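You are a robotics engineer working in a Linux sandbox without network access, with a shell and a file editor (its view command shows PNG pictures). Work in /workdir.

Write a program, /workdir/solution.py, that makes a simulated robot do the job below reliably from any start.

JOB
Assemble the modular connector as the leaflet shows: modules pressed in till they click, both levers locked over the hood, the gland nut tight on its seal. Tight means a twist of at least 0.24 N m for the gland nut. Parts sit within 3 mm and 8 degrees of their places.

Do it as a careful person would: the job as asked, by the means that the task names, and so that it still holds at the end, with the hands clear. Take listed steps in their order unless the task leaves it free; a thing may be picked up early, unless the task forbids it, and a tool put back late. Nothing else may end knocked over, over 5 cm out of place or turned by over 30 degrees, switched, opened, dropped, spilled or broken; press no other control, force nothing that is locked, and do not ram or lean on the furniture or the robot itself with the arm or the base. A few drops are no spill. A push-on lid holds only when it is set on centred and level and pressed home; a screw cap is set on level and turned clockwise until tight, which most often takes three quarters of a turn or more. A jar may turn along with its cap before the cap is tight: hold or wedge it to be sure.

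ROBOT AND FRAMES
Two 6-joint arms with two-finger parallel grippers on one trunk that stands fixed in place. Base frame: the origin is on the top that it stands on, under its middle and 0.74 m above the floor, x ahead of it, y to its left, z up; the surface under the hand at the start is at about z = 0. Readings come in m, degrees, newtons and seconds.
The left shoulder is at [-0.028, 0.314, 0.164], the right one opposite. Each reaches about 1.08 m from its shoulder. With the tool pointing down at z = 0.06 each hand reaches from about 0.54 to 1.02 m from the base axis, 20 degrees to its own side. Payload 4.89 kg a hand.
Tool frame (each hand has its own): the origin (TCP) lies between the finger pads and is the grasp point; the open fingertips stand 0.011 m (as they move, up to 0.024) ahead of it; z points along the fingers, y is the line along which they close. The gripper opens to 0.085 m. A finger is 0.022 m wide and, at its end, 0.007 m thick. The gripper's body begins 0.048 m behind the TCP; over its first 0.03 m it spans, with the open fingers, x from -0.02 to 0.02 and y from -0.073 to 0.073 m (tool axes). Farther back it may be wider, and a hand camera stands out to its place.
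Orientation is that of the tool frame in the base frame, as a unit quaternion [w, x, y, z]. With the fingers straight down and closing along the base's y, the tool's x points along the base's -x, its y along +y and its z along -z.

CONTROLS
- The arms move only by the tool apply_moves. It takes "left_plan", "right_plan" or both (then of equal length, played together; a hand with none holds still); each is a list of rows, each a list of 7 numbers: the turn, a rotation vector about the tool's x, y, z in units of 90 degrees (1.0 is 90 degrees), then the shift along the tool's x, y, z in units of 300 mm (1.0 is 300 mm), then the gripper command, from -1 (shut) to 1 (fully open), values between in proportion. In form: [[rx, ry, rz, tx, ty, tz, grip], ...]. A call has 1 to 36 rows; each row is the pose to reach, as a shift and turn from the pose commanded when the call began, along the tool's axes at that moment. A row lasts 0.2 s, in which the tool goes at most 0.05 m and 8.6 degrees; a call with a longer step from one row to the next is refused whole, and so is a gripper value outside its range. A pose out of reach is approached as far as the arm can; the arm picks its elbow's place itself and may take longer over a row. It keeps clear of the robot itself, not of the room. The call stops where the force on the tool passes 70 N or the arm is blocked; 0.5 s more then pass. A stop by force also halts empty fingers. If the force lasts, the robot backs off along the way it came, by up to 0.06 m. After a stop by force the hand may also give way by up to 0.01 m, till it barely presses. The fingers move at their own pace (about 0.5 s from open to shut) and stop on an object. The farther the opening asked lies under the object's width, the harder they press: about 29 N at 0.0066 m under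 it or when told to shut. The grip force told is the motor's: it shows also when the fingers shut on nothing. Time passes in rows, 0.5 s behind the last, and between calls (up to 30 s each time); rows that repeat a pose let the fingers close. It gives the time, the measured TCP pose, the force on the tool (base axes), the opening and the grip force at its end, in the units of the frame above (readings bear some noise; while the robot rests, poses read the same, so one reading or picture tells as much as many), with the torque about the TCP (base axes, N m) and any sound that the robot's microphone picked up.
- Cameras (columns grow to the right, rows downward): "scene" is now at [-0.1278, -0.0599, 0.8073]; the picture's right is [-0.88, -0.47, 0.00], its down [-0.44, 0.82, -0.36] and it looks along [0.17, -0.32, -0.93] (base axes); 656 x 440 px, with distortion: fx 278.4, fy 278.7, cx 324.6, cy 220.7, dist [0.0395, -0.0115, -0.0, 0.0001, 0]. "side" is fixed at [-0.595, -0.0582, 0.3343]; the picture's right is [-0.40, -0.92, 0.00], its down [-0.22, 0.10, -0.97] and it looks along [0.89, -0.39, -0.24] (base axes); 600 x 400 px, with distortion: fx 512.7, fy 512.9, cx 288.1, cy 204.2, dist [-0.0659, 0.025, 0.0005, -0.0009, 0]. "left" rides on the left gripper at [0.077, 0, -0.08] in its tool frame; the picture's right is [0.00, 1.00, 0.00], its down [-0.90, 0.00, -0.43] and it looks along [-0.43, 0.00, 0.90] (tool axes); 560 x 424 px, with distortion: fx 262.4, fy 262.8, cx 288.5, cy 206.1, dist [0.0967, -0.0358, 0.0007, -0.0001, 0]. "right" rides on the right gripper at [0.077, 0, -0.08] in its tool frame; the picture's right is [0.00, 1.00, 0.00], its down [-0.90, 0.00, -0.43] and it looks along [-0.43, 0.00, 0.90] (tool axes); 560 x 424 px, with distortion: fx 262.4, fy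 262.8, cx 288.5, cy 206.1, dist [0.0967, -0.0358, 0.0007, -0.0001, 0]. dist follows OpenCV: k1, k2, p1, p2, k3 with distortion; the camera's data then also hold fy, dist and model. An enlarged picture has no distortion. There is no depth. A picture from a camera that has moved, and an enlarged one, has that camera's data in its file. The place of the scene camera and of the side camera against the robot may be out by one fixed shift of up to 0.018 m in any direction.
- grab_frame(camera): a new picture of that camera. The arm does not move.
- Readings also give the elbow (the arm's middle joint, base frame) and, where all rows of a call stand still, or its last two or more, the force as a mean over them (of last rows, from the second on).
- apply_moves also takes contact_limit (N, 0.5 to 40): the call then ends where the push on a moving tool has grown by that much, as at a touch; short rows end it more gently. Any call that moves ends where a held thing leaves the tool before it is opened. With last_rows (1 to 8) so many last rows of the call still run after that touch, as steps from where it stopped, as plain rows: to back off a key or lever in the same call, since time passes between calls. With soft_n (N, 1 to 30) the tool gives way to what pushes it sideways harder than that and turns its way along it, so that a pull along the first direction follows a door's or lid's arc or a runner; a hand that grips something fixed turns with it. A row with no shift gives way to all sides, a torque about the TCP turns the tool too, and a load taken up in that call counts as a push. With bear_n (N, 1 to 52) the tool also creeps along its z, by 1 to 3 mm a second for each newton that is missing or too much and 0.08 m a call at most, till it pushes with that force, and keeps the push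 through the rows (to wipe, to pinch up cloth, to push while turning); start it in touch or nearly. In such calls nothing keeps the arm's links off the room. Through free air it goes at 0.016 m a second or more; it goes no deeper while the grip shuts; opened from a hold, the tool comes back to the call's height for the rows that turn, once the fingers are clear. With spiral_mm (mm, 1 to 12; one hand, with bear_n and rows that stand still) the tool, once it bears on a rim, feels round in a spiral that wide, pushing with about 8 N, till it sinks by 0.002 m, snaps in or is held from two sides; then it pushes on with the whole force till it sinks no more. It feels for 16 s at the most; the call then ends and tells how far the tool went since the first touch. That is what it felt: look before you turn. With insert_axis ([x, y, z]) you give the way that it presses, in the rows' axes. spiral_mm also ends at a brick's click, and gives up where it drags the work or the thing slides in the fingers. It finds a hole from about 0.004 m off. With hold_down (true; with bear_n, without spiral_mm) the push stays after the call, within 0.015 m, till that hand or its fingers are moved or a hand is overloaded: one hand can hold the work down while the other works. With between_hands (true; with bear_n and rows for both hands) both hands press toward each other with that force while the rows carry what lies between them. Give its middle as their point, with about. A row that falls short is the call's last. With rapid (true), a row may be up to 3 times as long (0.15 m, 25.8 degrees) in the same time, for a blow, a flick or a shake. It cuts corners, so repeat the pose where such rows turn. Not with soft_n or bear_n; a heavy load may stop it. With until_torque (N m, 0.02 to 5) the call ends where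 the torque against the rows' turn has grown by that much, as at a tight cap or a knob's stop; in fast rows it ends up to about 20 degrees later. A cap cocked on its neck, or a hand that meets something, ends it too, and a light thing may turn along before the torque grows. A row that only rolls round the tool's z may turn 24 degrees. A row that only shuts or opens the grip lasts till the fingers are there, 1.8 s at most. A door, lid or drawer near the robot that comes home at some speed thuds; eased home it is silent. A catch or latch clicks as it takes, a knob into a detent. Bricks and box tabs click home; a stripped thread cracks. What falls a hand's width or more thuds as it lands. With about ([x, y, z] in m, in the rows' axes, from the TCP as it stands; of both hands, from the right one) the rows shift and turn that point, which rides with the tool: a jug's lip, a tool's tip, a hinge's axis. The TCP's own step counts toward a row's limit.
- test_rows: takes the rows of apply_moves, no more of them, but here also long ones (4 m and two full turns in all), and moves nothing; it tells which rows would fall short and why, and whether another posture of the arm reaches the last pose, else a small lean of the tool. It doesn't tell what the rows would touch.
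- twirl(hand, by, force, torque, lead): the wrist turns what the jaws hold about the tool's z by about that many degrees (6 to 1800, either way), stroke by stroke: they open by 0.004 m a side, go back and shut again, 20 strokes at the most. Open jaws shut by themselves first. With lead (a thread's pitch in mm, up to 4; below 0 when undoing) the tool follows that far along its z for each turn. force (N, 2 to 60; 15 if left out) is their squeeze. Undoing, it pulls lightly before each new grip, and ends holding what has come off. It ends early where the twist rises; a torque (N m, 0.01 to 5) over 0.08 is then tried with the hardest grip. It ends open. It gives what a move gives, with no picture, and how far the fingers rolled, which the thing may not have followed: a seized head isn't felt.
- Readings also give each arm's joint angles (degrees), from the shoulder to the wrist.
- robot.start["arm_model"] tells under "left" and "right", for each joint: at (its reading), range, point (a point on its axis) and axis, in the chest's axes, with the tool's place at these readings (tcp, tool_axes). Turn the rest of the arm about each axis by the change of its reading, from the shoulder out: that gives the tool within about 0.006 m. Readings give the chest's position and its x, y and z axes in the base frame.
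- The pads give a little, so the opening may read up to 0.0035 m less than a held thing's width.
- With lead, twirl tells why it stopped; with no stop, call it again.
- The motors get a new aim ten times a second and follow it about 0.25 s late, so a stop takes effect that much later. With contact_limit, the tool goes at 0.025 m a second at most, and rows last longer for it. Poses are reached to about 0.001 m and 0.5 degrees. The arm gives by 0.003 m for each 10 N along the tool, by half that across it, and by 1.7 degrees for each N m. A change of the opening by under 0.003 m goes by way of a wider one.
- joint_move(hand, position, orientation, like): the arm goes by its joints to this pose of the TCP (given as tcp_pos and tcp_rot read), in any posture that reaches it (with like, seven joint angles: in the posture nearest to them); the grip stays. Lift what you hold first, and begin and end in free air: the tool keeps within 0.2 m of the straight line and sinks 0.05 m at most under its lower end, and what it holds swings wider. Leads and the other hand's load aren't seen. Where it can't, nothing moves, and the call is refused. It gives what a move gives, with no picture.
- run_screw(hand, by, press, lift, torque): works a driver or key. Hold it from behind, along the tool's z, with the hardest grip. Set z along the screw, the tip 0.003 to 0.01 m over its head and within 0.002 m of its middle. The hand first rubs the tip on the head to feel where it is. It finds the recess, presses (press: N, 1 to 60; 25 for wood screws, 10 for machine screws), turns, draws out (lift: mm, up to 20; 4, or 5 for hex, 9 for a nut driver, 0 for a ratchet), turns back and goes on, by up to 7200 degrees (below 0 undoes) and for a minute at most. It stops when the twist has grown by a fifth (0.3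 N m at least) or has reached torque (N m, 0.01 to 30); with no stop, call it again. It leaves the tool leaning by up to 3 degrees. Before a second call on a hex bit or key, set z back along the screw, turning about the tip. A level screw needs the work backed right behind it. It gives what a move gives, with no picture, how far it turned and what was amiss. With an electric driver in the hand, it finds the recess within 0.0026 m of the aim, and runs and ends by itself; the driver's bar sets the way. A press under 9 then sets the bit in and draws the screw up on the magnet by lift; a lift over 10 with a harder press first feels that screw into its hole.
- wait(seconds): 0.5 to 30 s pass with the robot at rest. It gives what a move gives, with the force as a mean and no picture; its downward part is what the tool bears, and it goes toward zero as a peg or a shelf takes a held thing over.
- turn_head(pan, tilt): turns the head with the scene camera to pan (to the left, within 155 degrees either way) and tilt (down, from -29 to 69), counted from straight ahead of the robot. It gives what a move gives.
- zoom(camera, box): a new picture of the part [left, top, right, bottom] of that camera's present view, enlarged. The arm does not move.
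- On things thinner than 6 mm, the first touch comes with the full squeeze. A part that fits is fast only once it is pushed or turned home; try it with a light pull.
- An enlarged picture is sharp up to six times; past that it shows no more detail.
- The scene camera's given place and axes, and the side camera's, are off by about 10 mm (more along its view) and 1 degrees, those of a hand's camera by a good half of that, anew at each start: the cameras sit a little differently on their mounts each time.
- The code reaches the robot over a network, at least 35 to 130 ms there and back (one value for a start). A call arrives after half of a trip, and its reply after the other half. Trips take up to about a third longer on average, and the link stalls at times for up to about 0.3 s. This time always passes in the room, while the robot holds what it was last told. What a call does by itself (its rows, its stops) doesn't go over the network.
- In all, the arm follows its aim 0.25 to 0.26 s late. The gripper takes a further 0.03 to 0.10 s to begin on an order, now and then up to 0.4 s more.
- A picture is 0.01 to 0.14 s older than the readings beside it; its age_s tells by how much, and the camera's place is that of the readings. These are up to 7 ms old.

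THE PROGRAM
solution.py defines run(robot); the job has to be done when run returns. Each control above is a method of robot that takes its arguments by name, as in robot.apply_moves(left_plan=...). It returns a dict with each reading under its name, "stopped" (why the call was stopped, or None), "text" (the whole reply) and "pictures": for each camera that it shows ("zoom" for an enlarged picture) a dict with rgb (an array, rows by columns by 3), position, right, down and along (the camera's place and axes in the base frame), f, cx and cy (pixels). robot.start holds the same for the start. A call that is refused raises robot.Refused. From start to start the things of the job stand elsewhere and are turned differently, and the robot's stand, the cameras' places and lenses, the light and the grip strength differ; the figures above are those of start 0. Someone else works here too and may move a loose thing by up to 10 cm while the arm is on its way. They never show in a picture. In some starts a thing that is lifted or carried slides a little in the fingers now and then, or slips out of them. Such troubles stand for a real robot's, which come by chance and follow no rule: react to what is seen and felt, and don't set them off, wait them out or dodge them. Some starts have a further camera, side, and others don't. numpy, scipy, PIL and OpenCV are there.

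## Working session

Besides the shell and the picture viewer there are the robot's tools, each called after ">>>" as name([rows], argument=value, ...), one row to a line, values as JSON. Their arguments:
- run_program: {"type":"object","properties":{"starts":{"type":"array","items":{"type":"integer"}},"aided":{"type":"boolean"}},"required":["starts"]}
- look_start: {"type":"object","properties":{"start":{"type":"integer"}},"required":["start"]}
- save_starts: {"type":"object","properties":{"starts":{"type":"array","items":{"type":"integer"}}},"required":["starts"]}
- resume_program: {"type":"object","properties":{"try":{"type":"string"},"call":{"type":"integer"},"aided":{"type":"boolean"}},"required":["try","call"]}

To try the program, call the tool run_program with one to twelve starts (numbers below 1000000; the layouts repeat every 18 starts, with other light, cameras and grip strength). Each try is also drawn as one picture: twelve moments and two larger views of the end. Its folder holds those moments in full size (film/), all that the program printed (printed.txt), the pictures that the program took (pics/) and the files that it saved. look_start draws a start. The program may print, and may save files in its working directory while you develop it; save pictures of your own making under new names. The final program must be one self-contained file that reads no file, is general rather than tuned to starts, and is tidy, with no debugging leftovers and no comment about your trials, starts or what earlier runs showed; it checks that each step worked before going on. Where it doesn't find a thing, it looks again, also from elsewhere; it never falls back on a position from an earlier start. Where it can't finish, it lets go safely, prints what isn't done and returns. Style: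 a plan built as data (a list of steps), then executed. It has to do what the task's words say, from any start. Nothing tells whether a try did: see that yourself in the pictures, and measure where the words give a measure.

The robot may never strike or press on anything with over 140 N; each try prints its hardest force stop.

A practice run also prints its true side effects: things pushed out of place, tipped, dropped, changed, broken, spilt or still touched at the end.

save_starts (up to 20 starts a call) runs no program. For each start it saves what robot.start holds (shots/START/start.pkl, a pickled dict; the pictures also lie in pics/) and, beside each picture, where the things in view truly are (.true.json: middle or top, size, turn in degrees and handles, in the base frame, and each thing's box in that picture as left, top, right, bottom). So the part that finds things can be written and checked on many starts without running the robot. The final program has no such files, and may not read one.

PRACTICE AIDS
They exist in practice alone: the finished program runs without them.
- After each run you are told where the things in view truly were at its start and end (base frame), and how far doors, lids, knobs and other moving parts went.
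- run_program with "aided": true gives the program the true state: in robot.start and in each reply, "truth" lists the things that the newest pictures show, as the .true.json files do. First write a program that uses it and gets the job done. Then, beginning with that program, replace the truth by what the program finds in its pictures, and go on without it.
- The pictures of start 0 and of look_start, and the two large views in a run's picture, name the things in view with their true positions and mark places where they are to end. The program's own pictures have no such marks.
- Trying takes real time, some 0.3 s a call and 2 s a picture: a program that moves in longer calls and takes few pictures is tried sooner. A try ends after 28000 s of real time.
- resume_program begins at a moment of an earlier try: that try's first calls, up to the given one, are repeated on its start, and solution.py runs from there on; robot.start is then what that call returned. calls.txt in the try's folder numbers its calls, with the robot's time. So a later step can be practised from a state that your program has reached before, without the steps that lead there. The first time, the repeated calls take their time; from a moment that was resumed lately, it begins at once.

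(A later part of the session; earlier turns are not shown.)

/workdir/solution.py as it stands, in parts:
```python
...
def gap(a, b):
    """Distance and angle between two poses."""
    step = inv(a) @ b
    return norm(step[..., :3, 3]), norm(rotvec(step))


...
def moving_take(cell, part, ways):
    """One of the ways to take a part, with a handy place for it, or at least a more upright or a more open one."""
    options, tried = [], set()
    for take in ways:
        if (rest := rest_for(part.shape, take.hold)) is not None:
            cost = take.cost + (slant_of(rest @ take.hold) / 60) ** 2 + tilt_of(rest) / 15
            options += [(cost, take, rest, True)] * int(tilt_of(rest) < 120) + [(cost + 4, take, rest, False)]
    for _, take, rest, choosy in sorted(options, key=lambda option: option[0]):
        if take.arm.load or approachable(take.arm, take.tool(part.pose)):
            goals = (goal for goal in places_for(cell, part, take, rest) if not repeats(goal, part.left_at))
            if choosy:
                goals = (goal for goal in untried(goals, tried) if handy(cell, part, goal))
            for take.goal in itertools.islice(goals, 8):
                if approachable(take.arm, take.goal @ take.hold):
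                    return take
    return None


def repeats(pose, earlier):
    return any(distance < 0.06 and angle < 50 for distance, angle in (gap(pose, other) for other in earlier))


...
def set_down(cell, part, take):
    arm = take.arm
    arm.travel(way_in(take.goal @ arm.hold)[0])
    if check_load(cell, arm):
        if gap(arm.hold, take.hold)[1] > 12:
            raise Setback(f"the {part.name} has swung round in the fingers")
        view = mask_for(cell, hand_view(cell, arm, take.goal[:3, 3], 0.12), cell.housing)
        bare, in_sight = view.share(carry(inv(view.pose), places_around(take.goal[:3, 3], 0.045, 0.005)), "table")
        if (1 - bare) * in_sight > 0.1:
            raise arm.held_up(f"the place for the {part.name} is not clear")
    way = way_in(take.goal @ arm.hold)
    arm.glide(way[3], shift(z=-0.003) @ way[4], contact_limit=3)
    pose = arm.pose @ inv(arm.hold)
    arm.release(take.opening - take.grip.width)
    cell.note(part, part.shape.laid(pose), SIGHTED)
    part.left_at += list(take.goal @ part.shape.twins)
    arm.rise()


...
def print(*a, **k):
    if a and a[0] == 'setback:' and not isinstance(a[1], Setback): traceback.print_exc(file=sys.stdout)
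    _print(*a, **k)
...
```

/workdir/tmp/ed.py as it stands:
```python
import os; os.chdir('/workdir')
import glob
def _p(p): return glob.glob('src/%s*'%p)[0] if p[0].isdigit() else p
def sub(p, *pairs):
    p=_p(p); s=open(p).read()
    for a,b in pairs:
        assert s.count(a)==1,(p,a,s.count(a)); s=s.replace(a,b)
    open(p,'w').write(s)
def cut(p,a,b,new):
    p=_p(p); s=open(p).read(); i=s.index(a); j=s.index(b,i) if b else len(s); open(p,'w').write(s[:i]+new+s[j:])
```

```bash
cd /workdir; cat src/40_vision.py
```

```text
# ---------------------------------------------------------------- pictures, and fitting shapes to them

HAND_MOUNT = shift(0.077, 0, -0.08) @ turn(Y, -25.466) @ turn(Z, 90)
ON_TABLE = np.array([30, 30, 0, 0, 0, 30])      # how far a fit may move a pose, as in nudge
NEAR_TABLE = np.array([30, 30, 20, 1, 1, 30])
IN_FINGERS = np.array([2, 1, 1, 0, 2, 0.1])
ANYHOW = np.array([30, 30, 30, 30, 30, 30])


def ramp(values, low, high):
    return np.clip((values - low) / (high - low), 0, 1)


def pixels_of(image, places, layers=...):
    """The image's nearest pixel at each place."""
    columns = np.rint(places[..., 0]).clip(0, image.shape[1] - 1).astype(int)
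    return image[np.rint(places[..., 1]).clip(0, image.shape[0] - 1).astype(int), columns, layers]


class Camera:
    def __init__(self, name, picture):
        self.name, self.f = name, picture["f"]
        self.centre, self.size = np.array([picture["cx"], picture["cy"]]), np.array(picture["rgb"].shape[1::-1])
        self.error, self.calibrated = np.zeros(6), False     # the nudge by which it sits off its nominal pose
        self.spread = np.repeat([12, 1] if name == "scene" else [6, 1], 3)
        self.table_hue = np.array([-0.29, 0.22], np.float32)

    def box(self, point, zoom):
        """The part of the picture to enlarge so as to see a point, given in the camera's frame."""
        half = self.size / 2 / zoom
        middle = np.clip(self.centre + self.f * point[:2] / point[2], half, self.size - half)
        return np.r_[middle - half, middle + half].round(1).tolist()


class View:
    """A picture without distortion, and where it was taken from."""

    def __init__(self, camera, picture, nominal_pose, robot_outlines):
        self.camera, self.nominal_pose, self.robot_outlines = camera, nominal_pose, robot_outlines
        self.rgb, self.f, self.centre = picture["rgb"], picture["f"], np.array([picture["cx"], picture["cy"]]) - 0.5
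        smooth = cv2.GaussianBlur(self.rgb.astype(np.float32), (0, 0), 0.9)
        self.light = smooth.max(2)
        self.slope = self.strongest_slope(16 * np.sqrt(smooth))
        self.tints = self.colour_maps(np.log(smooth + 8))
        self.cover = np.full(self.light.shape, 9, np.float32)     # the depth of what is known to be in the way
        self.taken = np.zeros(self.light.shape, np.uint8)         # where other things account for a colour

    @staticmethod
    def strongest_slope(image):
        slopes = np.stack([cv2.Scharr(image, -1, 1, 0), cv2.Scharr(image, -1, 0, 1)], -1) / 32
        return np.take_along_axis(slopes, (slopes ** 2).sum(-1).argmax(2)[..., None, None], 2)[:, :, 0]

    @cached_property
    def edge_distances(self):
        """For each of eight directions, how far each pixel is from an edge that faces that way."""
        dx, dy = np.moveaxis(self.slope * 100, -1, 0).astype(np.int16)
        edges, directions = cv2.Canny(dx, dy, 110, 180, L2gradient=True) > 0, np.arctan2(dy, dx) * 8 / np.pi
        return np.dstack([cv2.distanceTransform(np.uint8(~edges | (abs((directions - k + 4) % 8 - 4) > 0.9)),
                                                cv2.DIST_L2, 3) for k in range(8)])

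    def colour_maps(self, logs):
        """How well each pixel has each colour; the table's blue serves as the white balance."""
        hues = logs[..., [0, 2]] - logs[..., [1]]
        for spread in (0.18, 0.1, 0.06):
            table = hues[::4, ::4][norm(hues[::4, ::4] - self.camera.table_hue) < spread]
            if len(table) > self.light.size / 100:
                self.camera.table_hue = np.median(table, 0).clip([-0.42, 0.12], [-0.17, 0.36]).astype(np.float32)
        red, blue = np.moveaxis(hues - self.camera.table_hue, -1, 0)
        warmth, purple = red - blue, red + blue
        span = float(self.camera.table_hue[1] - self.camera.table_hue[0])
        tints = {"blue": ramp(blue, 0.06, 0.14),
                 "green": ramp(purple, -0.3, -0.6) * ramp(red, 0.15, 0.0),
                 "red": ramp(purple, 0.3, 0.6) * ramp(red, 0.4, 0.6),
                 "orange": ramp(blue, -0.42, -0.58) * ramp(red, 0.5, 0.62),
                 "yellow": ramp(blue, -0.55, -0.8) * ramp(red, 0.68, 0.56) * ramp(red, 0.1, 0.2),
                 "table": ramp(np.hypot(red, blue), 0.16, 0.1)}
        vivid = np.maximum(ramp(abs(purple), 0.25, 0.4), ramp(warmth - span, 0.4, 0.6))
        return dict(tints, grey=ramp(warmth / span, 0.2, 0.5) * (1 - vivid))

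    @property
    def pose(self):
        return self.nominal_pose @ nudge(self.camera.error)

    def project(self, points):
        """Pixel places of points in the camera's frame."""
        return points[..., :2] / np.maximum(points[..., 2:], 0.01) * self.f + self.centre

    def shows(self, points):
        places = self.project(points)
        inside = (places[..., 0] > 2) & (places[..., 0] < self.light.shape[1] - 3)
        inside &= (places[..., 1] > 2) & (places[..., 1] < self.light.shape[0] - 3)
        return inside & (pixels_of(self.cover, places) > points[..., 2])

    def paint(self, mask, outlines, margin, value=None):
        """Fill in the silhouettes of convex sets of points, with a value or else with their depth."""
        to_camera = inv(self.pose)
        for points in sorted((carry(to_camera, points) for points in outlines), key=lambda p: -p[:, 2].mean()):
            ahead, behind = points[points[:, 2] > 0.03], points[points[:, 2] <= 0.03, None]
            cuts = behind + (ahead - behind) * (0.03 - behind[..., 2:]) / (ahead - behind)[..., 2:]
            if len(ahead):
                depth = float(ahead[:, 2].mean())
                hull = cv2.convexHull(self.project(np.vstack([ahead, *cuts])).round().astype(np.int32))
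                cv2.fillConvexPoly(mask, hull, value or depth)
                cv2.polylines(mask, [hull], True, value or depth, int(2 * margin * self.f / depth) + 1)

    def share(self, points, colour, counted=True, anywhere=False):
        """The share of the points in sight that have the colour, and the share that is in sight."""
        places = self.project(points)
        seen = self.shows(points) & counted & ((pixels_of(self.taken, places) == 0) | anywhere)
        tint = pixels_of(self.tints[colour], places)
        total = np.broadcast_to(counted, seen.shape).sum(-1)
        return (tint * seen).sum(-1) / seen.sum(-1).clip(1), seen.sum(-1) / total.clip(1)


def core_share(view, thing, poses, colour):
    """How much of the thing shows that colour at each pose, and how much of it is in sight."""
    counted = thing.shape.mirrors is None or poses[..., 2, :3] @ thing.shape.mirrors.T > 0.6
    return view.share(carry(inv(view.pose) @ poses, thing.shape.core), colour, counted, bool(thing.shape.grips))


def colour_score(view, thing, poses, margin):
    """How well a patch of the thing's colour fills its silhouette, and no more, at each pose."""
    shape, seen_as = thing.shape, inv(view.pose) @ poses
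    score, in_sight = core_share(view, thing, poses, thing.colour)
    if len(shape.label):
        score *= 0.7 + 0.3 * view.share(carry(seen_as, shape.label), "yellow")[0]
    score *= ramp(in_sight, 0.2, 0.6)
    hopeful, spill = score > 0.55, np.ones(len(poses))
    points, outward, on_outline, _ = shape.hull_edges.seen_from(inv(seen_as[hopeful])[:, None, :3, 3])
    around, in_sight = view.share(carry(seen_as[hopeful], points + margin * outward), thing.colour, on_outline)
    spill[hopeful] = 1 - (1 - around) * ramp(in_sight, 0, 0.6)
    return score - 0.6 * spill


def outline_score(view, thing, poses, tolerance):
    """How near the thing's edges come to edges in the picture that run the same way, at each pose."""
    edges, seen_as = thing.shape.rough_edges, inv(view.pose) @ poses
    points, _, on_outline, on_crease = edges.seen_from(inv(seen_as)[:, None, :3, 3])
    points, ahead = carry(seen_as, points), carry(seen_as, points + MM * edges.along)
    places = view.project(points)
    directions = np.rint(np.arctan2(*np.moveaxis((view.project(ahead) - places) * [1, -1], -1, 0)) * 8 / np.pi)
    distances = pixels_of(view.edge_distances, places, directions.astype(int) % 8) * points[..., 2] / view.f
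    facing = on_outline | on_crease
    seen = view.shows(points) & facing
    return (ramp(distances, tolerance, 0) * seen).sum(-1) / np.maximum(seen.sum(-1), 0.6 * facing.sum(-1))


def rough_scores(score, views, thing, poses, tolerance):
    return np.concatenate([np.mean([score(view, thing, batch, tolerance) for view in views], 0)
                           for batch in np.array_split(poses, len(poses) // 300 + 1)])


@dataclass
class Match:
    """Points on a shape's edges, and the edges in a picture that go with them."""
    view: View
    points: np.ndarray
    places: np.ndarray
    normals: np.ndarray
    weights: np.ndarray
    misses: np.ndarray
    marked: np.ndarray


def match_edges(view, thing, pose, reach):
    """For each edge point in sight, the best edge in the picture within reach across it."""
    shape, seen_as = thing.shape, inv(view.pose) @ pose
    eye = inv(seen_as)[:3, 3]
    points, outward, on_outline, on_crease = shape.edges.seen_from(eye)
    kept = np.flatnonzero((on_outline | on_crease) & view.shows(carry(seen_as, points)))
    for body in shape.solids + shape.clutter:
        kept = kept[~body.hides(points[kept], eye)]
    if len(kept) < 12:
        return None
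    points = points[kept]
    places, ahead, outside = view.project(carry(seen_as, points + MM * np.stack(
        [0 * points, shape.edges.along[kept], outward[kept]])))
    normals = unit(ahead - places)[:, ::-1] * [1, -1]
    normals *= np.where((normals * (outside - places)).sum(1) < 0, -1, 1)[:, None]
    reach = max(reach * view.f / norm(eye - shape.centre), 2)
    steps = np.linspace(-reach, reach, 2 * int(reach * 1.5) + 3)
    lines = places[:, None] + normals[:, None] * steps[:, None]
    slopes = cv2.remap(view.slope, lines.astype(np.float32), None, cv2.INTER_CUBIC)
    across = abs((slopes * normals[:, None]).sum(-1))
    merit = ramp(across, 0.8, 2) * across / (across + 3) * ramp(across / (norm(slopes) + 1e-6), 0.8, 0.93)
    merit *= view.shows(np.dstack([(lines - view.centre) / view.f, np.ones(merit.shape)])
                        * carry(seen_as, points)[:, None, 2:])
    merit[:, 1:-1] *= (across[:, 1:-1] >= across[:, 2:]) & (across[:, 1:-1] > across[:, :-2])
    inner, outer = (pixels_of(view.tints[thing.colour], lines + side * normals[:, None]) for side in (-2.5, 2.5))
    liking = merit * (1 + 1.5 * on_outline[kept, None] * (inner - outer).clip(0)) * np.exp(-(steps / reach) ** 2)
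    rows, best = np.arange(len(kept)), liking[:, 1:-1].argmax(1) + 1
    before, peak, after = (across[rows, best + k] for k in (-1, 0, 1))
    between = (0.5 * (after - before) / np.maximum(2 * peak - before - after, 1e-6)).clip(-0.5, 0.5)
    misses = steps[best] + between * (steps[1] - steps[0])
    return Match(view, points, places + normals * misses[:, None], normals, merit[rows, best], misses,
                 shape.edges.marked[kept])


def fit(views, thing, pose, freedom, reach=0.004, axes=None, first_poses=None):
    """Move a pose until the thing's edges lie on those in the pictures.

    With a first pose for each view, the camera's mounting error is fitted along with it.
    """
    camera = views[0].camera
    frame = shift(*carry(pose, thing.shape.centre[None])[0]) if axes is None else axes
    spread = np.r_[freedom, camera.spread * bool(first_poses)]
    state, local = np.r_[np.zeros(6), camera.error], inv(frame) @ pose
    for k, reach in enumerate(np.geomspace(reach, MM, 5 + int(reach / 0.005))):
        poses = first_poses if first_poses and k == 0 else [pose] * len(views)
        matches = [m for v, p in zip(views, poses) if (m := match_edges(v, thing, p, reach))]
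        for _ in range(4 if first_poses else 2) if matches else ():
            probes = state + 0.01 * np.eye(13, 12, -1)
            misses = np.hstack([
                ((m.view.project(carry(inv(m.view.nominal_pose @ nudge(probes[:, 6:])) @ frame @ nudge(probes[:, :6])
                                       @ local, m.points)) - m.places) * m.normals).sum(-1) for m in matches])
            weights = np.concatenate([m.weights for m in matches])
            scale = max(0.5, 1.5 * np.median(np.r_[abs(misses[0])[weights > 0], 0]))
            weights = weights / (scale ** 2 + misses[0] ** 2)
            jacobian = (misses[1:] - misses[0]) / 0.01 * spread[:, None]
            pull = jacobian * weights @ misses[0] + state / np.where(spread > 0, spread, np.inf)
            state = state - spread * np.linalg.solve(jacobian * weights @ jacobian.T + np.eye(12), pull)
        pose, camera.error = frame @ nudge(state[:6]) @ local, state[6:]
    return pose


def edge_score(view, thing, pose, marks_only=False, faint=0.25):
    """The share of the thing's edges in sight that the picture bears out; faint ones count for less."""
    match = match_edges(view, thing, pose, 0.001)
    if match is None:
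        return 0.0
    tolerance = max(1.2, 0.0006 * view.f / gap(view.pose, pose)[0])
    borne_out = (ramp(match.weights, 0, faint) * (abs(match.misses) < tolerance))[match.marked | (not marks_only)]
    return borne_out.sum() / max(len(borne_out), 8)


def quality(views, thing, pose):
    """How well the views bear out a pose. In front of things of the same colour only edges tell much."""
    scores = []
    for view in views:
        core = carry(inv(view.pose) @ pose, thing.shape.core)
        mingled = pixels_of(view.taken, view.project(core)).mean()
        colour = colour_score(view, thing, pose[None], 0.003)[0].clip(0, 1 - 0.7 * mingled)
        scores.append(0.6 * edge_score(view, thing, pose) * ramp(view.shows(core).mean(), -0.5, 0.7) + 0.4 * colour)
    return np.mean(scores)


def places_around(middle, distance, step):
    """A grid of points on the table's level."""
    offsets = np.arange(-(distance // step), distance // step + 1) * step
    grid = np.stack(np.meshgrid(offsets, offsets, 0), -1).reshape(-1, 3)
    return middle * (X + Y) + grid[norm(grid) <= distance]


def poses_near(thing, distance):
    """The thing's pose, shifted about on the table."""
    return shift(*places_around(0 * X, distance, thing.shape.step).T) @ thing.pose


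def resting_poses(view, thing, places, leaning=False):
    """The ways in which a thing can rest, or else lean, at those of the places where the view shows its colour."""
    shape, poses, dice = thing.shape, [], np.random.default_rng(0)
    rests = turn(Rotation.random(60, random_state=0).as_rotvec(degrees=True)) if leaning else shape.rests
    for rest in rests:
        rest = shape.laid(rest @ shift(*-shape.centre))
        middle = carry(rest, shape.core).mean(0) * (1 if shape.mirrors is None else 2)
        probes = places[:, None] + middle + shape.radius * ring(300, 0, sides=5)
        spots = places[view.share(carry(inv(view.pose), probes), thing.colour, anywhere=places[:, 2:] > 0)[0] > 0.35]
        span = 360 / (tilt_of(shape.twins) < 1).sum() if abs(rest[2, 2]) > 0.99 else 360
        yaws = np.linspace(0, span, int(np.ceil(np.radians(span) * shape.radius / shape.step / 1.5)), endpoint=False)
        spot, yaw = np.divmod(dice.permutation(len(spots) * len(yaws))[:400 if leaning else 40000], len(yaws))
        poses.append(shift(*spots[spot].T) @ (turn(Z, yaws) @ rest)[yaw])
    poses = np.concatenate(poses)
    facing_the_robot = (poses[:, :2, 1] * poses[:, :2, 3]).sum(1) > 0
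    return poses[facing_the_robot] if shape is LEAFLET else poses


def shaken_into_place(views, thing, poses, freedom):
    """Let each of these rough poses climb to a better one by random steps. Returns them, the best first."""
    dice, centre = np.random.default_rng(0), shift(*thing.shape.centre)
    for size in (1, 0.8, 0.6, 0.4):
        steps = dice.normal(0, size * np.minimum(freedom, [2, 2, 2, 8, 8, 8]), (10, len(poses), 6))
        middles = shift(*(poses @ centre)[:, :3, 3].T)
        trials = np.concatenate([poses, *(middles @ nudge(steps) @ inv(middles) @ poses)])
        scores = (rough_scores(outline_score, views, thing, trials, 0.0035 * size ** 0.5)
                  + 0.5 * rough_scores(colour_score, views, thing, trials, 0.003)).reshape(-1, len(poses))
        poses = trials[scores.argmax(0) * len(poses) + np.arange(len(poses))][np.argsort(-scores.max(0))]
        poses = poses[:len(poses) * 2 // 3 + 1]
    return poses


def likeliest(views, thing, poses, freedom=ON_TABLE, count=8):
    """Fit the most promising of many rough poses. Returns the best fit's quality and pose."""
    shape, fits, reach = thing.shape, [(0.0, None)], 1.3 * thing.shape.step
    scores = rough_scores(colour_score, views, thing, poses, shape.step)
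    hopeful = np.argsort(-scores)[:(scores > max(0.15, scores.max(initial=0) - 0.55)).sum()]
    poses = poses[hopeful]
    if shape.grips and len(poses):
        scores = 0.5 * scores[hopeful] + rough_scores(outline_score, views, thing, poses, 0.004)
        poses, reach = shaken_into_place(views, thing, poses[np.argsort(-scores)[:200]], freedom), 0.002
    while len(poses) and len(fits) <= count:
        pose = fit(views, thing, poses[0], freedom, reach)
        fits.append((quality(views, thing, pose), pose))
        alike = np.min([abs(poses - poses[0] @ twin)[:, :3, :3].max((1, 2)) for twin in shape.twins], 0) < 0.35
        poses = poses[~alike | (norm((poses - poses[0])[:, :3, 3]) > 2 * reach)]
    return max(fits, key=lambda found: found[0])
```

```bash
cd /workdir/tmp; cat > e1.py <<'E'
from ed import *
sub('60',("if not repeats(goal, part.left_at))","if not repeats(part, goal))"),
("""def repeats(pose, earlier):
    return any(distance < 0.06 and angle < 50 for distance, angle in (gap(pose, other) for other in earlier))
""","""def repeats(part, pose):
    \"\"\"Whether the part has been set down much like this before.\"\"\"
    gaps = (gap(pose, earlier @ part.shape.twins) for earlier in part.left_at)
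    return any(((distances < 0.06) & (angles < 50)).any() for distances, angles in gaps)
"""),
("part.left_at += list(take.goal @ part.shape.twins)","part.left_at.append(take.goal)"))
E
python3 e1.py; for s in "9 41" "15 2 6"; do OMP_NUM_THREADS=1 timeout 500 python3 fz.py $s 2>&1 | cut -c1-200 & done; wait
cd /workdir; cat src/*.py > solution.py; python3 -m py_compile solution.py; awk 'length>120' solution.py; python3 -m pyflakes solution.py 2>&1 | head -5
python3 - <<'E'
import ast,re,collections
s=open('/workdir/solution.py').read(); t=ast.parse(s)
names=[n.name for n in ast.walk(t) if isinstance(n,(ast.FunctionDef,ast.ClassDef))]
for n in t.body:
    if isinstance(n,ast.Assign):
        names+=[x.id for tg in n.targets for x in ast.walk(tg) if isinstance(x,ast.Name)]
c=collections.Counter(re.findall(r'\w+',s)); print('unused:',[n for n in names if c[n]<2])
print([l for l in s.splitlines() if re.search(r'open\(|truth|pickle|imwrite|trial |start \d',l)])
E
wc solution.py; cp solution.py tmp/clean_036.py
```

```text
9 7 hood 3 board 48 ok r:hood@1 r:hood@11 r:hood@11 r:hood@9 r:hood@49 3s
41 11 hood 3 housi 6 ok l:hood@1 l:hood@9 l:hood@59 3s
15 16 nut 2 blue  50 ok r:nut@40 r:nut@30 r:nut@40 31s
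2 15 seal 1 blue  50 ok l:seal@50 6s
6 8 seal 1 feet 25 ok r:seal@50 5s
python3.13: No module named pyflakes
unused: ['__post_init__']
[]
 2012 12037 98792 solution.py
```

>>> run_program(starts=[300,301,302,303,304,305,306,307,308,309,310,311])

```text
start 300: the program ran to its end; ended at 576 s after 258 calls; force stops 0; side effects: none; picture: runs/036_start300/film.png
truly, at the start (base frame, m): connector housing middle [0.159, 0.055, 0.024], turned 93.0 degrees; connector hood middle [0.024, 0.23, 0.037], turned -82.0 degrees; gland seal middle [0.283, 0.169, 0.011], turned -109.0 degrees; grey power module middle [0.07, -0.092, 0.021], turned 45.0 degrees; orange signal module middle [0.267, -0.165, 0.007], turned -166.0 degrees; green data module middle [0.366, -0.025, 0.021], turned -33.0 degrees; blue air module middle [0.179, -0.131, 0.029], turned 116.0 degrees; gland nut middle [0.27, -0.009, 0.011], turned 17.0 degrees
truly, at the end (base frame, m): connector housing middle [0.159, 0.055, 0.024], turned 93.0 degrees; connector hood middle [0.159, 0.055, 0.077], turned -88.0 degrees; gland seal middle [0.159, 0.055, 0.111], turned -114.0 degrees; grey power module middle [0.16, 0.028, 0.045], turned -88.0 degrees; orange signal module middle [0.159, 0.046, 0.045], turned 93.0 degrees; green data module middle [0.158, 0.064, 0.045], turned -87.0 degrees; blue air module middle [0.158, 0.082, 0.045], turned -87.0 degrees; gland nut middle [0.159, 0.055, 0.114], turned 9.0 degrees
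truly, parts that move: right locking lever turns from 0 (shut) to 50 (open) degrees: 50 at the start, -0 to 50 on the way, 0 at the end; left locking lever turns from 0 (shut) to 50 (open) degrees: 50 at the start, -0 to 50 on the way, 0 at the end
done: all things found
done: room to work on the housing
done: grey module upright and within reach
done: orange module upright and within reach
done: green module upright and within reach
done: blue module upright and within reach
done: hood upright and within reach
done: seal upright and within reach
done: nut upright and within reach
done: grey module clicked into its slot
done: orange module clicked into its slot
done: green module clicked into its slot
done: blue module clicked into its slot
done: hood on the housing
done: first lever locked
done: second lever locked
done: seal in the gland
done: gland nut tight
done: hands clear

start 301: the simulator could not run this start; take another

start 302: the program ran to its end; ended at 674 s after 295 calls; force stops 0; side effects: none; picture: runs/036_start302/film.png
truly, at the start (base frame, m): connector housing middle [0.195, 0.192, 0.024], turned -90.0 degrees; connector hood middle [0.163, -0.12, 0.037], turned 122.0 degrees; gland seal middle [0.078, 0.155, 0.011], turned -123.0 degrees; grey power module middle [0.229, 0.426, 0.021], turned 145.0 degrees; orange signal module middle [0.275, 0.515, 0.021], turned 108.0 degrees; green data module middle [0.291, 0.209, 0.021], turned -13.0 degrees; blue air module middle [0.093, 0.272, 0.021], turned -6.0 degrees; gland nut middle [0.01, 0.093, 0.011], turned 28.0 degrees; leaflet middle [0.469, 0.321, 0.133], turned -77.0 degrees; module board middle [0.17, 0.42, 0.009], turned -90.0 degrees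; right locking lever middle [0.195, 0.133, 0.026], turned to 50.0 degrees (shut 0.0, open 50.0); left locking lever middle [0.195, 0.252, 0.026], turned to 50.0 degrees (shut 0.0, open 50.0)
truly, at the end (base frame, m): connector housing middle [0.195, 0.192, 0.024], turned -90.0 degrees; connector hood middle [0.195, 0.193, 0.077], turned -90.0 degrees; gland seal middle [0.195, 0.193, 0.111], turned -124.0 degrees; grey power module middle [0.195, 0.219, 0.045], turned -90.0 degrees; orange signal module middle [0.195, 0.201, 0.045], turned -90.0 degrees; green data module middle [0.195, 0.183, 0.045], turned 90.0 degrees; blue air module middle [0.195, 0.165, 0.045], turned -90.0 degrees; gland nut middle [0.195, 0.193, 0.114], turned 3.0 degrees
truly, parts that move: right locking lever turns from 0 (shut) to 50 (open) degrees: 50 at the start, -0 to 50 on the way, 0 at the end; left locking lever turns from 0 (shut) to 50 (open) degrees: 50 at the start, -0 to 50 on the way, 0 at the end
done: all things found
done: room to work on the housing
done: grey module upright and within reach
done: orange module upright and within reach
done: green module upright and within reach
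done: blue module upright and within reach
done: hood upright and within reach
done: seal upright and within reach
done: nut upright and within reach
done: grey module clicked into its slot
done: orange module clicked into its slot
done: green module clicked into its slot
done: blue module clicked into its slot
done: hood on the housing
done: first lever locked
done: second lever locked
done: seal in the gland
done: gland nut tight
done: hands clear

start 303: the program ran to its end; ended at 710 s after 304 calls; force stops 0; side effects: none; picture: runs/036_start303/film.png
truly, at the start (base frame, m): connector housing middle [0.114, 0.188, 0.024], turned 94.0 degrees; connector hood middle [0.249, 0.31, 0.037], turned -7.0 degrees; gland seal middle [0.237, 0.219, 0.011], turned 78.0 degrees; grey power module middle [0.253, 0.145, 0.021], turned -83.0 degrees; orange signal module middle [0.19, -0.154, 0.021], turned -179.0 degrees; green data module middle [-0.014, 0.117, 0.021], turned 122.0 degrees; blue air module middle [0.283, 0.086, 0.007], turned -11.0 degrees; gland nut middle [-0.057, 0.214, 0.011], turned 55.0 degrees; module board middle [0.258, -0.025, 0.009], turned 85.0 degrees; left locking lever middle [0.119, 0.129, 0.026], turned to 50.0 degrees (shut 0.0, open 50.0)
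truly, at the end (base frame, m): connector housing middle [0.114, 0.189, 0.024], turned 94.0 degrees; connector hood middle [0.114, 0.189, 0.077], turned 94.0 degrees; gland seal middle [0.114, 0.189, 0.111], turned -107.0 degrees; grey power module middle [0.116, 0.162, 0.045], turned -85.0 degrees; orange signal module middle [0.115, 0.18, 0.045], turned 94.0 degrees; green data module middle [0.114, 0.198, 0.045], turned 94.0 degrees; blue air module middle [0.112, 0.215, 0.045], turned 94.0 degrees; gland nut middle [0.114, 0.189, 0.114], turned 64.0 degrees
truly, parts that move: left locking lever turns from 0 (shut) to 50 (open) degrees: 50 at the start, -0 to 50 on the way, 0 at the end; right locking lever turns from 0 (shut) to 50 (open) degrees: 50 at the start, -0 to 50 on the way, 0 at the end
done: all things found
done: room to work on the housing
done: grey module upright and within reach
done: orange module upright and within reach
done: green module upright and within reach
done: blue module upright and within reach
done: hood upright and within reach
done: seal upright and within reach
done: nut upright and within reach
done: grey module clicked into its slot
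done: orange module clicked into its slot
done: green module clicked into its slot
done: blue module clicked into its slot
done: hood on the housing
done: first lever locked
done: second lever locked
done: seal in the gland
done: gland nut tight
done: hands clear

start 304: the program ran to its end; ended at 942 s after 328 calls; force stops 0; side effects: none; picture: runs/036_start304/film.png
truly, at the start (base frame, m): connector housing middle [0.101, 0.204, 0.024], turned -133.0 degrees; connector hood middle [0.268, 0.195, 0.037], turned -125.0 degrees; grey power module middle [0.161, 0.534, 0.021], turned -68.0 degrees; orange signal module middle [0.334, 0.325, 0.021], turned 44.0 degrees; green data module middle [0.195, 0.296, 0.021], turned -144.0 degrees; blue air module middle [0.373, 0.38, 0.021], turned -125.0 degrees; gland nut middle [-0.025, 0.286, 0.011], turned 9.0 degrees; leaflet middle [0.364, 0.034, 0.133], turned -128.0 degrees
truly, at the end (base frame, m): connector housing middle [0.101, 0.204, 0.024], turned -133.0 degrees; connector hood middle [0.102, 0.204, 0.077], turned 47.0 degrees; gland seal middle [0.101, 0.204, 0.111], turned -62.0 degrees; grey power module middle [0.12, 0.224, 0.045], turned -133.0 degrees; orange signal module middle [0.107, 0.21, 0.045], turned -132.0 degrees; green data module middle [0.095, 0.197, 0.045], turned -133.0 degrees; blue air module middle [0.083, 0.184, 0.045], turned -132.0 degrees; gland nut middle [0.102, 0.204, 0.114], turned -157.0 degrees
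truly, parts that move: left locking lever turns from 0 (shut) to 50 (open) degrees: 50 at the start, -0 to 50 on the way, 0 at the end; right locking lever turns from 0 (shut) to 50 (open) degrees: 50 at the start, -0 to 50 on the way, 0 at the end
done: all things found
done: room to work on the housing
done: grey module upright and within reach
done: orange module upright and within reach
done: green module upright and within reach
done: blue module upright and within reach
done: hood upright and within reach
done: seal upright and within reach
done: nut upright and within reach
done: grey module clicked into its slot
done: orange module clicked into its slot
done: green module clicked into its slot
done: blue module clicked into its slot
done: hood on the housing
done: first lever locked
done: second lever locked
done: seal in the gland
done: gland nut tight
done: hands clear

start 305: the program ran to its end; ended at 588 s after 245 calls; force stops 0; side effects: none; picture: runs/036_start305/film.png
truly, at the start (base frame, m): connector housing middle [0.164, 0.055, 0.024], turned 97.0 degrees; connector hood middle [0.252, 0.278, 0.037], turned -86.0 degrees; gland seal middle [0.132, 0.291, 0.011], turned 40.0 degrees; grey power module middle [0.343, -0.103, 0.021], turned 72.0 degrees; orange signal module middle [0.316, -0.055, 0.021], turned 131.0 degrees; green data module middle [0.314, 0.151, 0.021], turned 115.0 degrees; blue air module middle [0.273, -0.209, 0.021], turned 88.0 degrees; gland nut middle [0.002, 0.144, 0.011], turned -73.0 degrees
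truly, at the end (base frame, m): connector housing middle [0.164, 0.055, 0.024], turned 97.0 degrees; connector hood middle [0.164, 0.055, 0.077], turned -83.0 degrees; gland seal middle [0.163, 0.055, 0.111], turned 61.0 degrees; grey power module middle [0.167, 0.028, 0.045], turned -83.0 degrees; orange signal module middle [0.165, 0.046, 0.045], turned -83.0 degrees; green data module middle [0.163, 0.064, 0.045], turned -83.0 degrees; blue air module middle [0.16, 0.082, 0.045], turned 97.0 degrees; gland nut middle [0.164, 0.055, 0.114], turned -172.0 degrees
truly, parts that move: right locking lever turns from 0 (shut) to 50 (open) degrees: 50 at the start, -0 to 50 on the way, 0 at the end; left locking lever turns from 0 (shut) to 50 (open) degrees: 50 at the start, -0 to 50 on the way, 0 at the end
done: all things found
done: room to work on the housing
done: grey module upright and within reach
done: orange module upright and within reach
done: green module upright and within reach
done: blue module upright and within reach
done: hood upright and within reach
done: seal upright and within reach
done: nut upright and within reach
done: grey module clicked into its slot
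done: orange module clicked into its slot
done: green module clicked into its slot
done: blue module clicked into its slot
done: hood on the housing
done: first lever locked
done: second lever locked
done: seal in the gland
done: gland nut tight
done: hands clear

start 306: the program ran to its end; ended at 756 s after 307 calls; force stops 0; side effects: none; picture: runs/036_start306/film.png
truly, at the start (base frame, m): connector housing middle [0.205, -0.29, 0.024], turned -45.0 degrees; connector hood middle [0.396, -0.389, 0.037], turned -142.0 degrees; gland seal middle [0.26, -0.583, 0.011], turned -137.0 degrees; grey power module middle [0.175, -0.149, 0.021], turned -45.0 degrees; orange signal module middle [0.159, -0.092, 0.021], turned 76.0 degrees; green data module middle [-0.02, -0.081, 0.021], turned -124.0 degrees; blue air module middle [0.028, -0.264, 0.024], turned -86.0 degrees; gland nut middle [0.301, -0.426, 0.011], turned -110.0 degrees; leaflet middle [0.426, -0.093, 0.133], turned -37.0 degrees; left locking lever middle [0.163, -0.248, 0.026], turned to 50.0 degrees (shut 0.0, open 50.0); right locking lever middle [0.247, -0.332, 0.026], turned to 50.0 degrees (shut 0.0, open 50.0)
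truly, at the end (base frame, m): connector housing middle [0.205, -0.29, 0.024], turned -45.0 degrees; connector hood middle [0.205, -0.29, 0.077], turned -46.0 degrees; gland seal middle [0.205, -0.29, 0.111], turned 17.0 degrees; grey power module middle [0.186, -0.271, 0.045], turned 135.0 degrees; orange signal module middle [0.199, -0.284, 0.045], turned -45.0 degrees; green data module middle [0.212, -0.296, 0.045], turned -45.0 degrees; blue air module middle [0.224, -0.309, 0.045], turned 135.0 degrees; gland nut middle [0.205, -0.29, 0.114], turned 49.0 degrees
truly, parts that move: left locking lever turns from 0 (shut) to 50 (open) degrees: 50 at the start, -0 to 50 on the way, 0 at the end; right locking lever turns from 0 (shut) to 50 (open) degrees: 50 at the start, -0 to 50 on the way, 0 at the end
done: all things found
done: room to work on the housing
done: grey module upright and within reach
done: orange module upright and within reach
done: green module upright and within reach
done: blue module upright and within reach
done: hood upright and within reach
done: seal upright and within reach
done: nut upright and within reach
done: grey module clicked into its slot
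done: orange module clicked into its slot
done: green module clicked into its slot
done: blue module clicked into its slot
done: hood on the housing
done: first lever locked
done: second lever locked
done: seal in the gland
done: gland nut tight
done: hands clear

start 307: the program ran to its end; ended at 795 s after 307 calls; force stops 0; side effects: none; picture: runs/036_start307/film.png
truly, at the start (base frame, m): connector housing middle [0.205, 0.29, 0.024], turned -135.0 degrees; connector hood middle [0.161, 0.088, 0.037], turned -158.0 degrees; gland seal middle [0.087, 0.154, 0.011], turned -37.0 degrees; grey power module middle [0.335, 0.357, 0.007], turned -15.0 degrees; orange signal module middle [0.337, 0.285, 0.021], turned 68.0 degrees; green data module middle [0.29, 0.376, 0.021], turned -119.0 degrees; blue air module middle [0.341, 0.509, 0.007], turned -101.0 degrees; gland nut middle [0.273, 0.208, 0.011], turned 63.0 degrees; leaflet middle [0.419, 0.061, 0.133], turned -130.0 degrees
truly, at the end (base frame, m): connector housing middle [0.205, 0.29, 0.024], turned -135.0 degrees; connector hood middle [0.205, 0.29, 0.077], turned -136.0 degrees; gland seal middle [0.205, 0.289, 0.111], turned 133.0 degrees; grey power module middle [0.224, 0.309, 0.045], turned 45.0 degrees; orange signal module middle [0.211, 0.296, 0.045], turned 45.0 degrees; green data module middle [0.199, 0.283, 0.045], turned 45.0 degrees; blue air module middle [0.186, 0.271, 0.045], turned -136.0 degrees; gland nut middle [0.205, 0.29, 0.114], turned -103.0 degrees
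truly, parts that move: left locking lever turns from 0 (shut) to 50 (open) degrees: 50 at the start, 0 to 50 on the way, 0 at the end; right locking lever turns from 0 (shut) to 50 (open) degrees: 50 at the start, -0 to 50 on the way, 0 at the end
done: all things found
done: room to work on the housing
done: grey module upright and within reach
done: orange module upright and within reach
done: green module upright and within reach
done: blue module upright and within reach
done: hood upright and within reach
done: seal upright and within reach
done: nut upright and within reach
done: grey module clicked into its slot
done: orange module clicked into its slot
done: green module clicked into its slot
done: blue module clicked into its slot
done: hood on the housing
done: first lever locked
done: second lever locked
setback: the right arm was held up: the fingers did not close squarely on the seal
done: seal in the gland
done: gland nut tight
done: hands clear

start 308: the program ran to its end; ended at 597 s after 268 calls; force stops 0; side effects: none; picture: runs/036_start308/film.png
truly, at the start (base frame, m): connector housing middle [0.162, 0.201, 0.024], turned -90.0 degrees; connector hood middle [0.255, 0.001, 0.037], turned -21.0 degrees; gland seal middle [0.044, 0.201, 0.011], turned 153.0 degrees; grey power module middle [0.273, 0.16, 0.021], turned -25.0 degrees; orange signal module middle [0.342, 0.386, 0.021], turned -58.0 degrees; green data module middle [0.272, 0.318, 0.021], turned -35.0 degrees; blue air module middle [0.27, 0.381, 0.021], turned -58.0 degrees; gland nut middle [0.08, 0.064, 0.011], turned 134.0 degrees; leaflet middle [0.501, 0.29, 0.133], turned -85.0 degrees; module board middle [0.17, 0.42, 0.009], turned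 -90.0 degrees; right locking lever middle [0.162, 0.141, 0.026], turned to 50.0 degrees (shut 0.0, open 50.0); left locking lever middle [0.163, 0.26, 0.026], turned to 50.0 degrees (shut 0.0, open 50.0)
truly, at the end (base frame, m): connector housing middle [0.162, 0.201, 0.024], turned -90.0 degrees; connector hood middle [0.162, 0.201, 0.077], turned -91.0 degrees; gland seal middle [0.162, 0.201, 0.111], turned 143.0 degrees; grey power module middle [0.162, 0.228, 0.045], turned 89.0 degrees; orange signal module middle [0.162, 0.21, 0.045], turned -91.0 degrees; green data module middle [0.162, 0.192, 0.045], turned -91.0 degrees; blue air module middle [0.162, 0.174, 0.045], turned -91.0 degrees; gland nut middle [0.162, 0.201, 0.114], turned -54.0 degrees
truly, parts that move: right locking lever turns from 0 (shut) to 50 (open) degrees: 50 at the start, -0 to 50 on the way, 0 at the end; left locking lever turns from 0 (shut) to 50 (open) degrees: 50 at the start, -0 to 50 on the way, 0 at the end
done: all things found
done: room to work on the housing
done: grey module upright and within reach
done: orange module upright and within reach
done: green module upright and within reach
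done: blue module upright and within reach
done: hood upright and within reach
done: seal upright and within reach
done: nut upright and within reach
done: grey module clicked into its slot
done: orange module clicked into its slot
done: green module clicked into its slot
done: blue module clicked into its slot
done: hood on the housing
done: first lever locked
done: second lever locked
done: seal in the gland
setback: the nut slipped out of the fingers
done: gland nut tight
done: hands clear

start 309: the program ran to its end; ended at 753 s after 316 calls; force stops 0; side effects: none; picture: runs/036_start309/film.png
truly, at the start (base frame, m): connector housing middle [0.204, 0.308, 0.024], turned -133.0 degrees; connector hood middle [0.059, 0.15, 0.037], turned -47.0 degrees; gland seal middle [0.018, 0.243, 0.011], turned -83.0 degrees; grey power module middle [0.541, 0.496, 0.021], turned 8.0 degrees; orange signal module middle [0.519, 0.371, 0.021], turned -78.0 degrees; green data module middle [0.246, 0.168, 0.021], turned 32.0 degrees; blue air module middle [0.345, 0.285, 0.021], turned -19.0 degrees; gland nut middle [0.188, 0.042, 0.011], turned -93.0 degrees; leaflet middle [0.433, 0.062, 0.133], turned -134.0 degrees; module board middle [0.346, 0.46, 0.009], turned -135.0 degrees; right locking lever middle [0.164, 0.264, 0.026], turned to 50.0 degrees (shut 0.0, open 50.0); left locking lever middle [0.245, 0.351, 0.026], turned to 50.0 degrees (shut 0.0, open 50.0)
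truly, at the end (base frame, m): connector housing middle [0.204, 0.308, 0.024], turned -133.0 degrees; connector hood middle [0.204, 0.308, 0.077], turned 46.0 degrees; gland seal middle [0.204, 0.308, 0.111], turned 178.0 degrees; grey power module middle [0.223, 0.328, 0.045], turned -133.0 degrees; orange signal module middle [0.21, 0.315, 0.045], turned 47.0 degrees; green data module middle [0.198, 0.301, 0.045], turned 47.0 degrees; blue air module middle [0.186, 0.288, 0.045], turned -133.0 degrees; gland nut middle [0.204, 0.308, 0.114], turned -129.0 degrees
truly, parts that move: right locking lever turns from 0 (shut) to 50 (open) degrees: 50 at the start, -0 to 50 on the way, 0 at the end; left locking lever turns from 0 (shut) to 50 (open) degrees: 50 at the start, -0 to 50 on the way, 0 at the end
done: all things found
done: room to work on the housing
done: grey module upright and within reach
done: orange module upright and within reach
done: green module upright and within reach
done: blue module upright and within reach
done: hood upright and within reach
done: seal upright and within reach
done: nut upright and within reach
done: grey module clicked into its slot
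done: orange module clicked into its slot
done: green module clicked into its slot
done: blue module clicked into its slot
done: hood on the housing
done: first lever locked
done: second lever locked
done: seal in the gland
done: gland nut tight
done: hands clear

start 310: the program ran to its end; ended at 817 s after 323 calls; force stops 0; side effects: none; picture: runs/036_start310/film.png
truly, at the start (base frame, m): connector housing middle [0.135, 0.238, 0.024], turned -134.0 degrees; connector hood middle [-0.073, 0.144, 0.037], turned 56.0 degrees; gland seal middle [0.086, 0.045, 0.011], turned 120.0 degrees; grey power module middle [0.218, 0.349, 0.021], turned -154.0 degrees; orange signal module middle [0.515, 0.417, 0.021], turned 127.0 degrees; green data module middle [0.288, 0.491, 0.021], turned -158.0 degrees; blue air module middle [0.281, 0.292, 0.021], turned -137.0 degrees; gland nut middle [0.21, 0.111, 0.011], turned 105.0 degrees; leaflet middle [0.47, 0.066, 0.133], turned -139.0 degrees; module board middle [0.311, 0.424, 0.009], turned -135.0 degrees
truly, at the end (base frame, m): connector housing middle [0.135, 0.238, 0.024], turned -134.0 degrees; connector hood middle [0.136, 0.238, 0.077], turned -134.0 degrees; gland seal middle [0.136, 0.238, 0.111], turned -141.0 degrees; grey power module middle [0.154, 0.257, 0.045], turned 46.0 degrees; orange signal module middle [0.142, 0.244, 0.045], turned -134.0 degrees; green data module middle [0.129, 0.231, 0.045], turned 46.0 degrees; blue air module middle [0.117, 0.218, 0.045], turned -134.0 degrees; gland nut middle [0.136, 0.238, 0.114], turned -133.0 degrees
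truly, parts that move: left locking lever turns from 0 (shut) to 50 (open) degrees: 50 at the start, -0 to 50 on the way, 0 at the end; right locking lever turns from 0 (shut) to 50 (open) degrees: 50 at the start, -0 to 50 on the way, 0 at the end
done: all things found
done: room to work on the housing
done: grey module upright and within reach
done: orange module upright and within reach
done: green module upright and within reach
done: blue module upright and within reach
done: hood upright and within reach
done: seal upright and within reach
done: nut upright and within reach
done: grey module clicked into its slot
done: orange module clicked into its slot
done: green module clicked into its slot
done: blue module clicked into its slot
done: hood on the housing
done: first lever locked
done: second lever locked
done: seal in the gland
done: gland nut tight
done: hands clear

start 311: the program ran to its end; ended at 788 s after 317 calls; force stops 0; side effects: none; picture: runs/036_start311/film.png
truly, at the start (base frame, m): connector housing middle [0.215, 0.264, 0.024], turned -132.0 degrees; connector hood middle [0.117, 0.121, 0.037], turned 28.0 degrees; gland seal middle [0.211, 0.097, 0.011], turned -38.0 degrees; grey power module middle [0.537, 0.464, 0.021], turned 13.0 degrees; orange signal module middle [0.362, 0.594, 0.007], turned 0.0 degrees; green data module middle [0.339, 0.33, 0.021], turned -142.0 degrees; blue air module middle [0.485, 0.582, 0.021], turned 26.0 degrees; gland nut middle [0.039, 0.282, 0.011], turned -79.0 degrees; leaflet middle [0.473, 0.158, 0.133], turned -130.0 degrees; module board middle [0.313, 0.476, 0.009], turned -145.0 degrees
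truly, at the end (base frame, m): connector housing middle [0.215, 0.264, 0.024], turned -132.0 degrees; connector hood middle [0.216, 0.264, 0.077], turned 48.0 degrees; gland seal middle [0.215, 0.264, 0.111], turned -35.0 degrees; grey power module middle [0.233, 0.284, 0.045], turned -132.0 degrees; orange signal module middle [0.221, 0.271, 0.045], turned -132.0 degrees; green data module middle [0.209, 0.257, 0.045], turned -131.0 degrees; blue air module middle [0.197, 0.244, 0.045], turned 48.0 degrees; gland nut middle [0.216, 0.264, 0.114], turned 171.0 degrees
truly, parts that move: left locking lever turns from 0 (shut) to 50 (open) degrees: 50 at the start, -0 to 50 on the way, 0 at the end; right locking lever turns from 0 (shut) to 50 (open) degrees: 50 at the start, -0 to 50 on the way, 0 at the end
done: all things found
done: room to work on the housing
done: grey module upright and within reach
done: orange module upright and within reach
done: green module upright and within reach
done: blue module upright and within reach
done: hood upright and within reach
done: seal upright and within reach
done: nut upright and within reach
done: grey module clicked into its slot
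done: orange module clicked into its slot
done: green module clicked into its slot
done: blue module clicked into its slot
done: hood on the housing
done: first lever locked
done: second lever locked
done: seal in the gland
done: gland nut tight
done: hands clear
```

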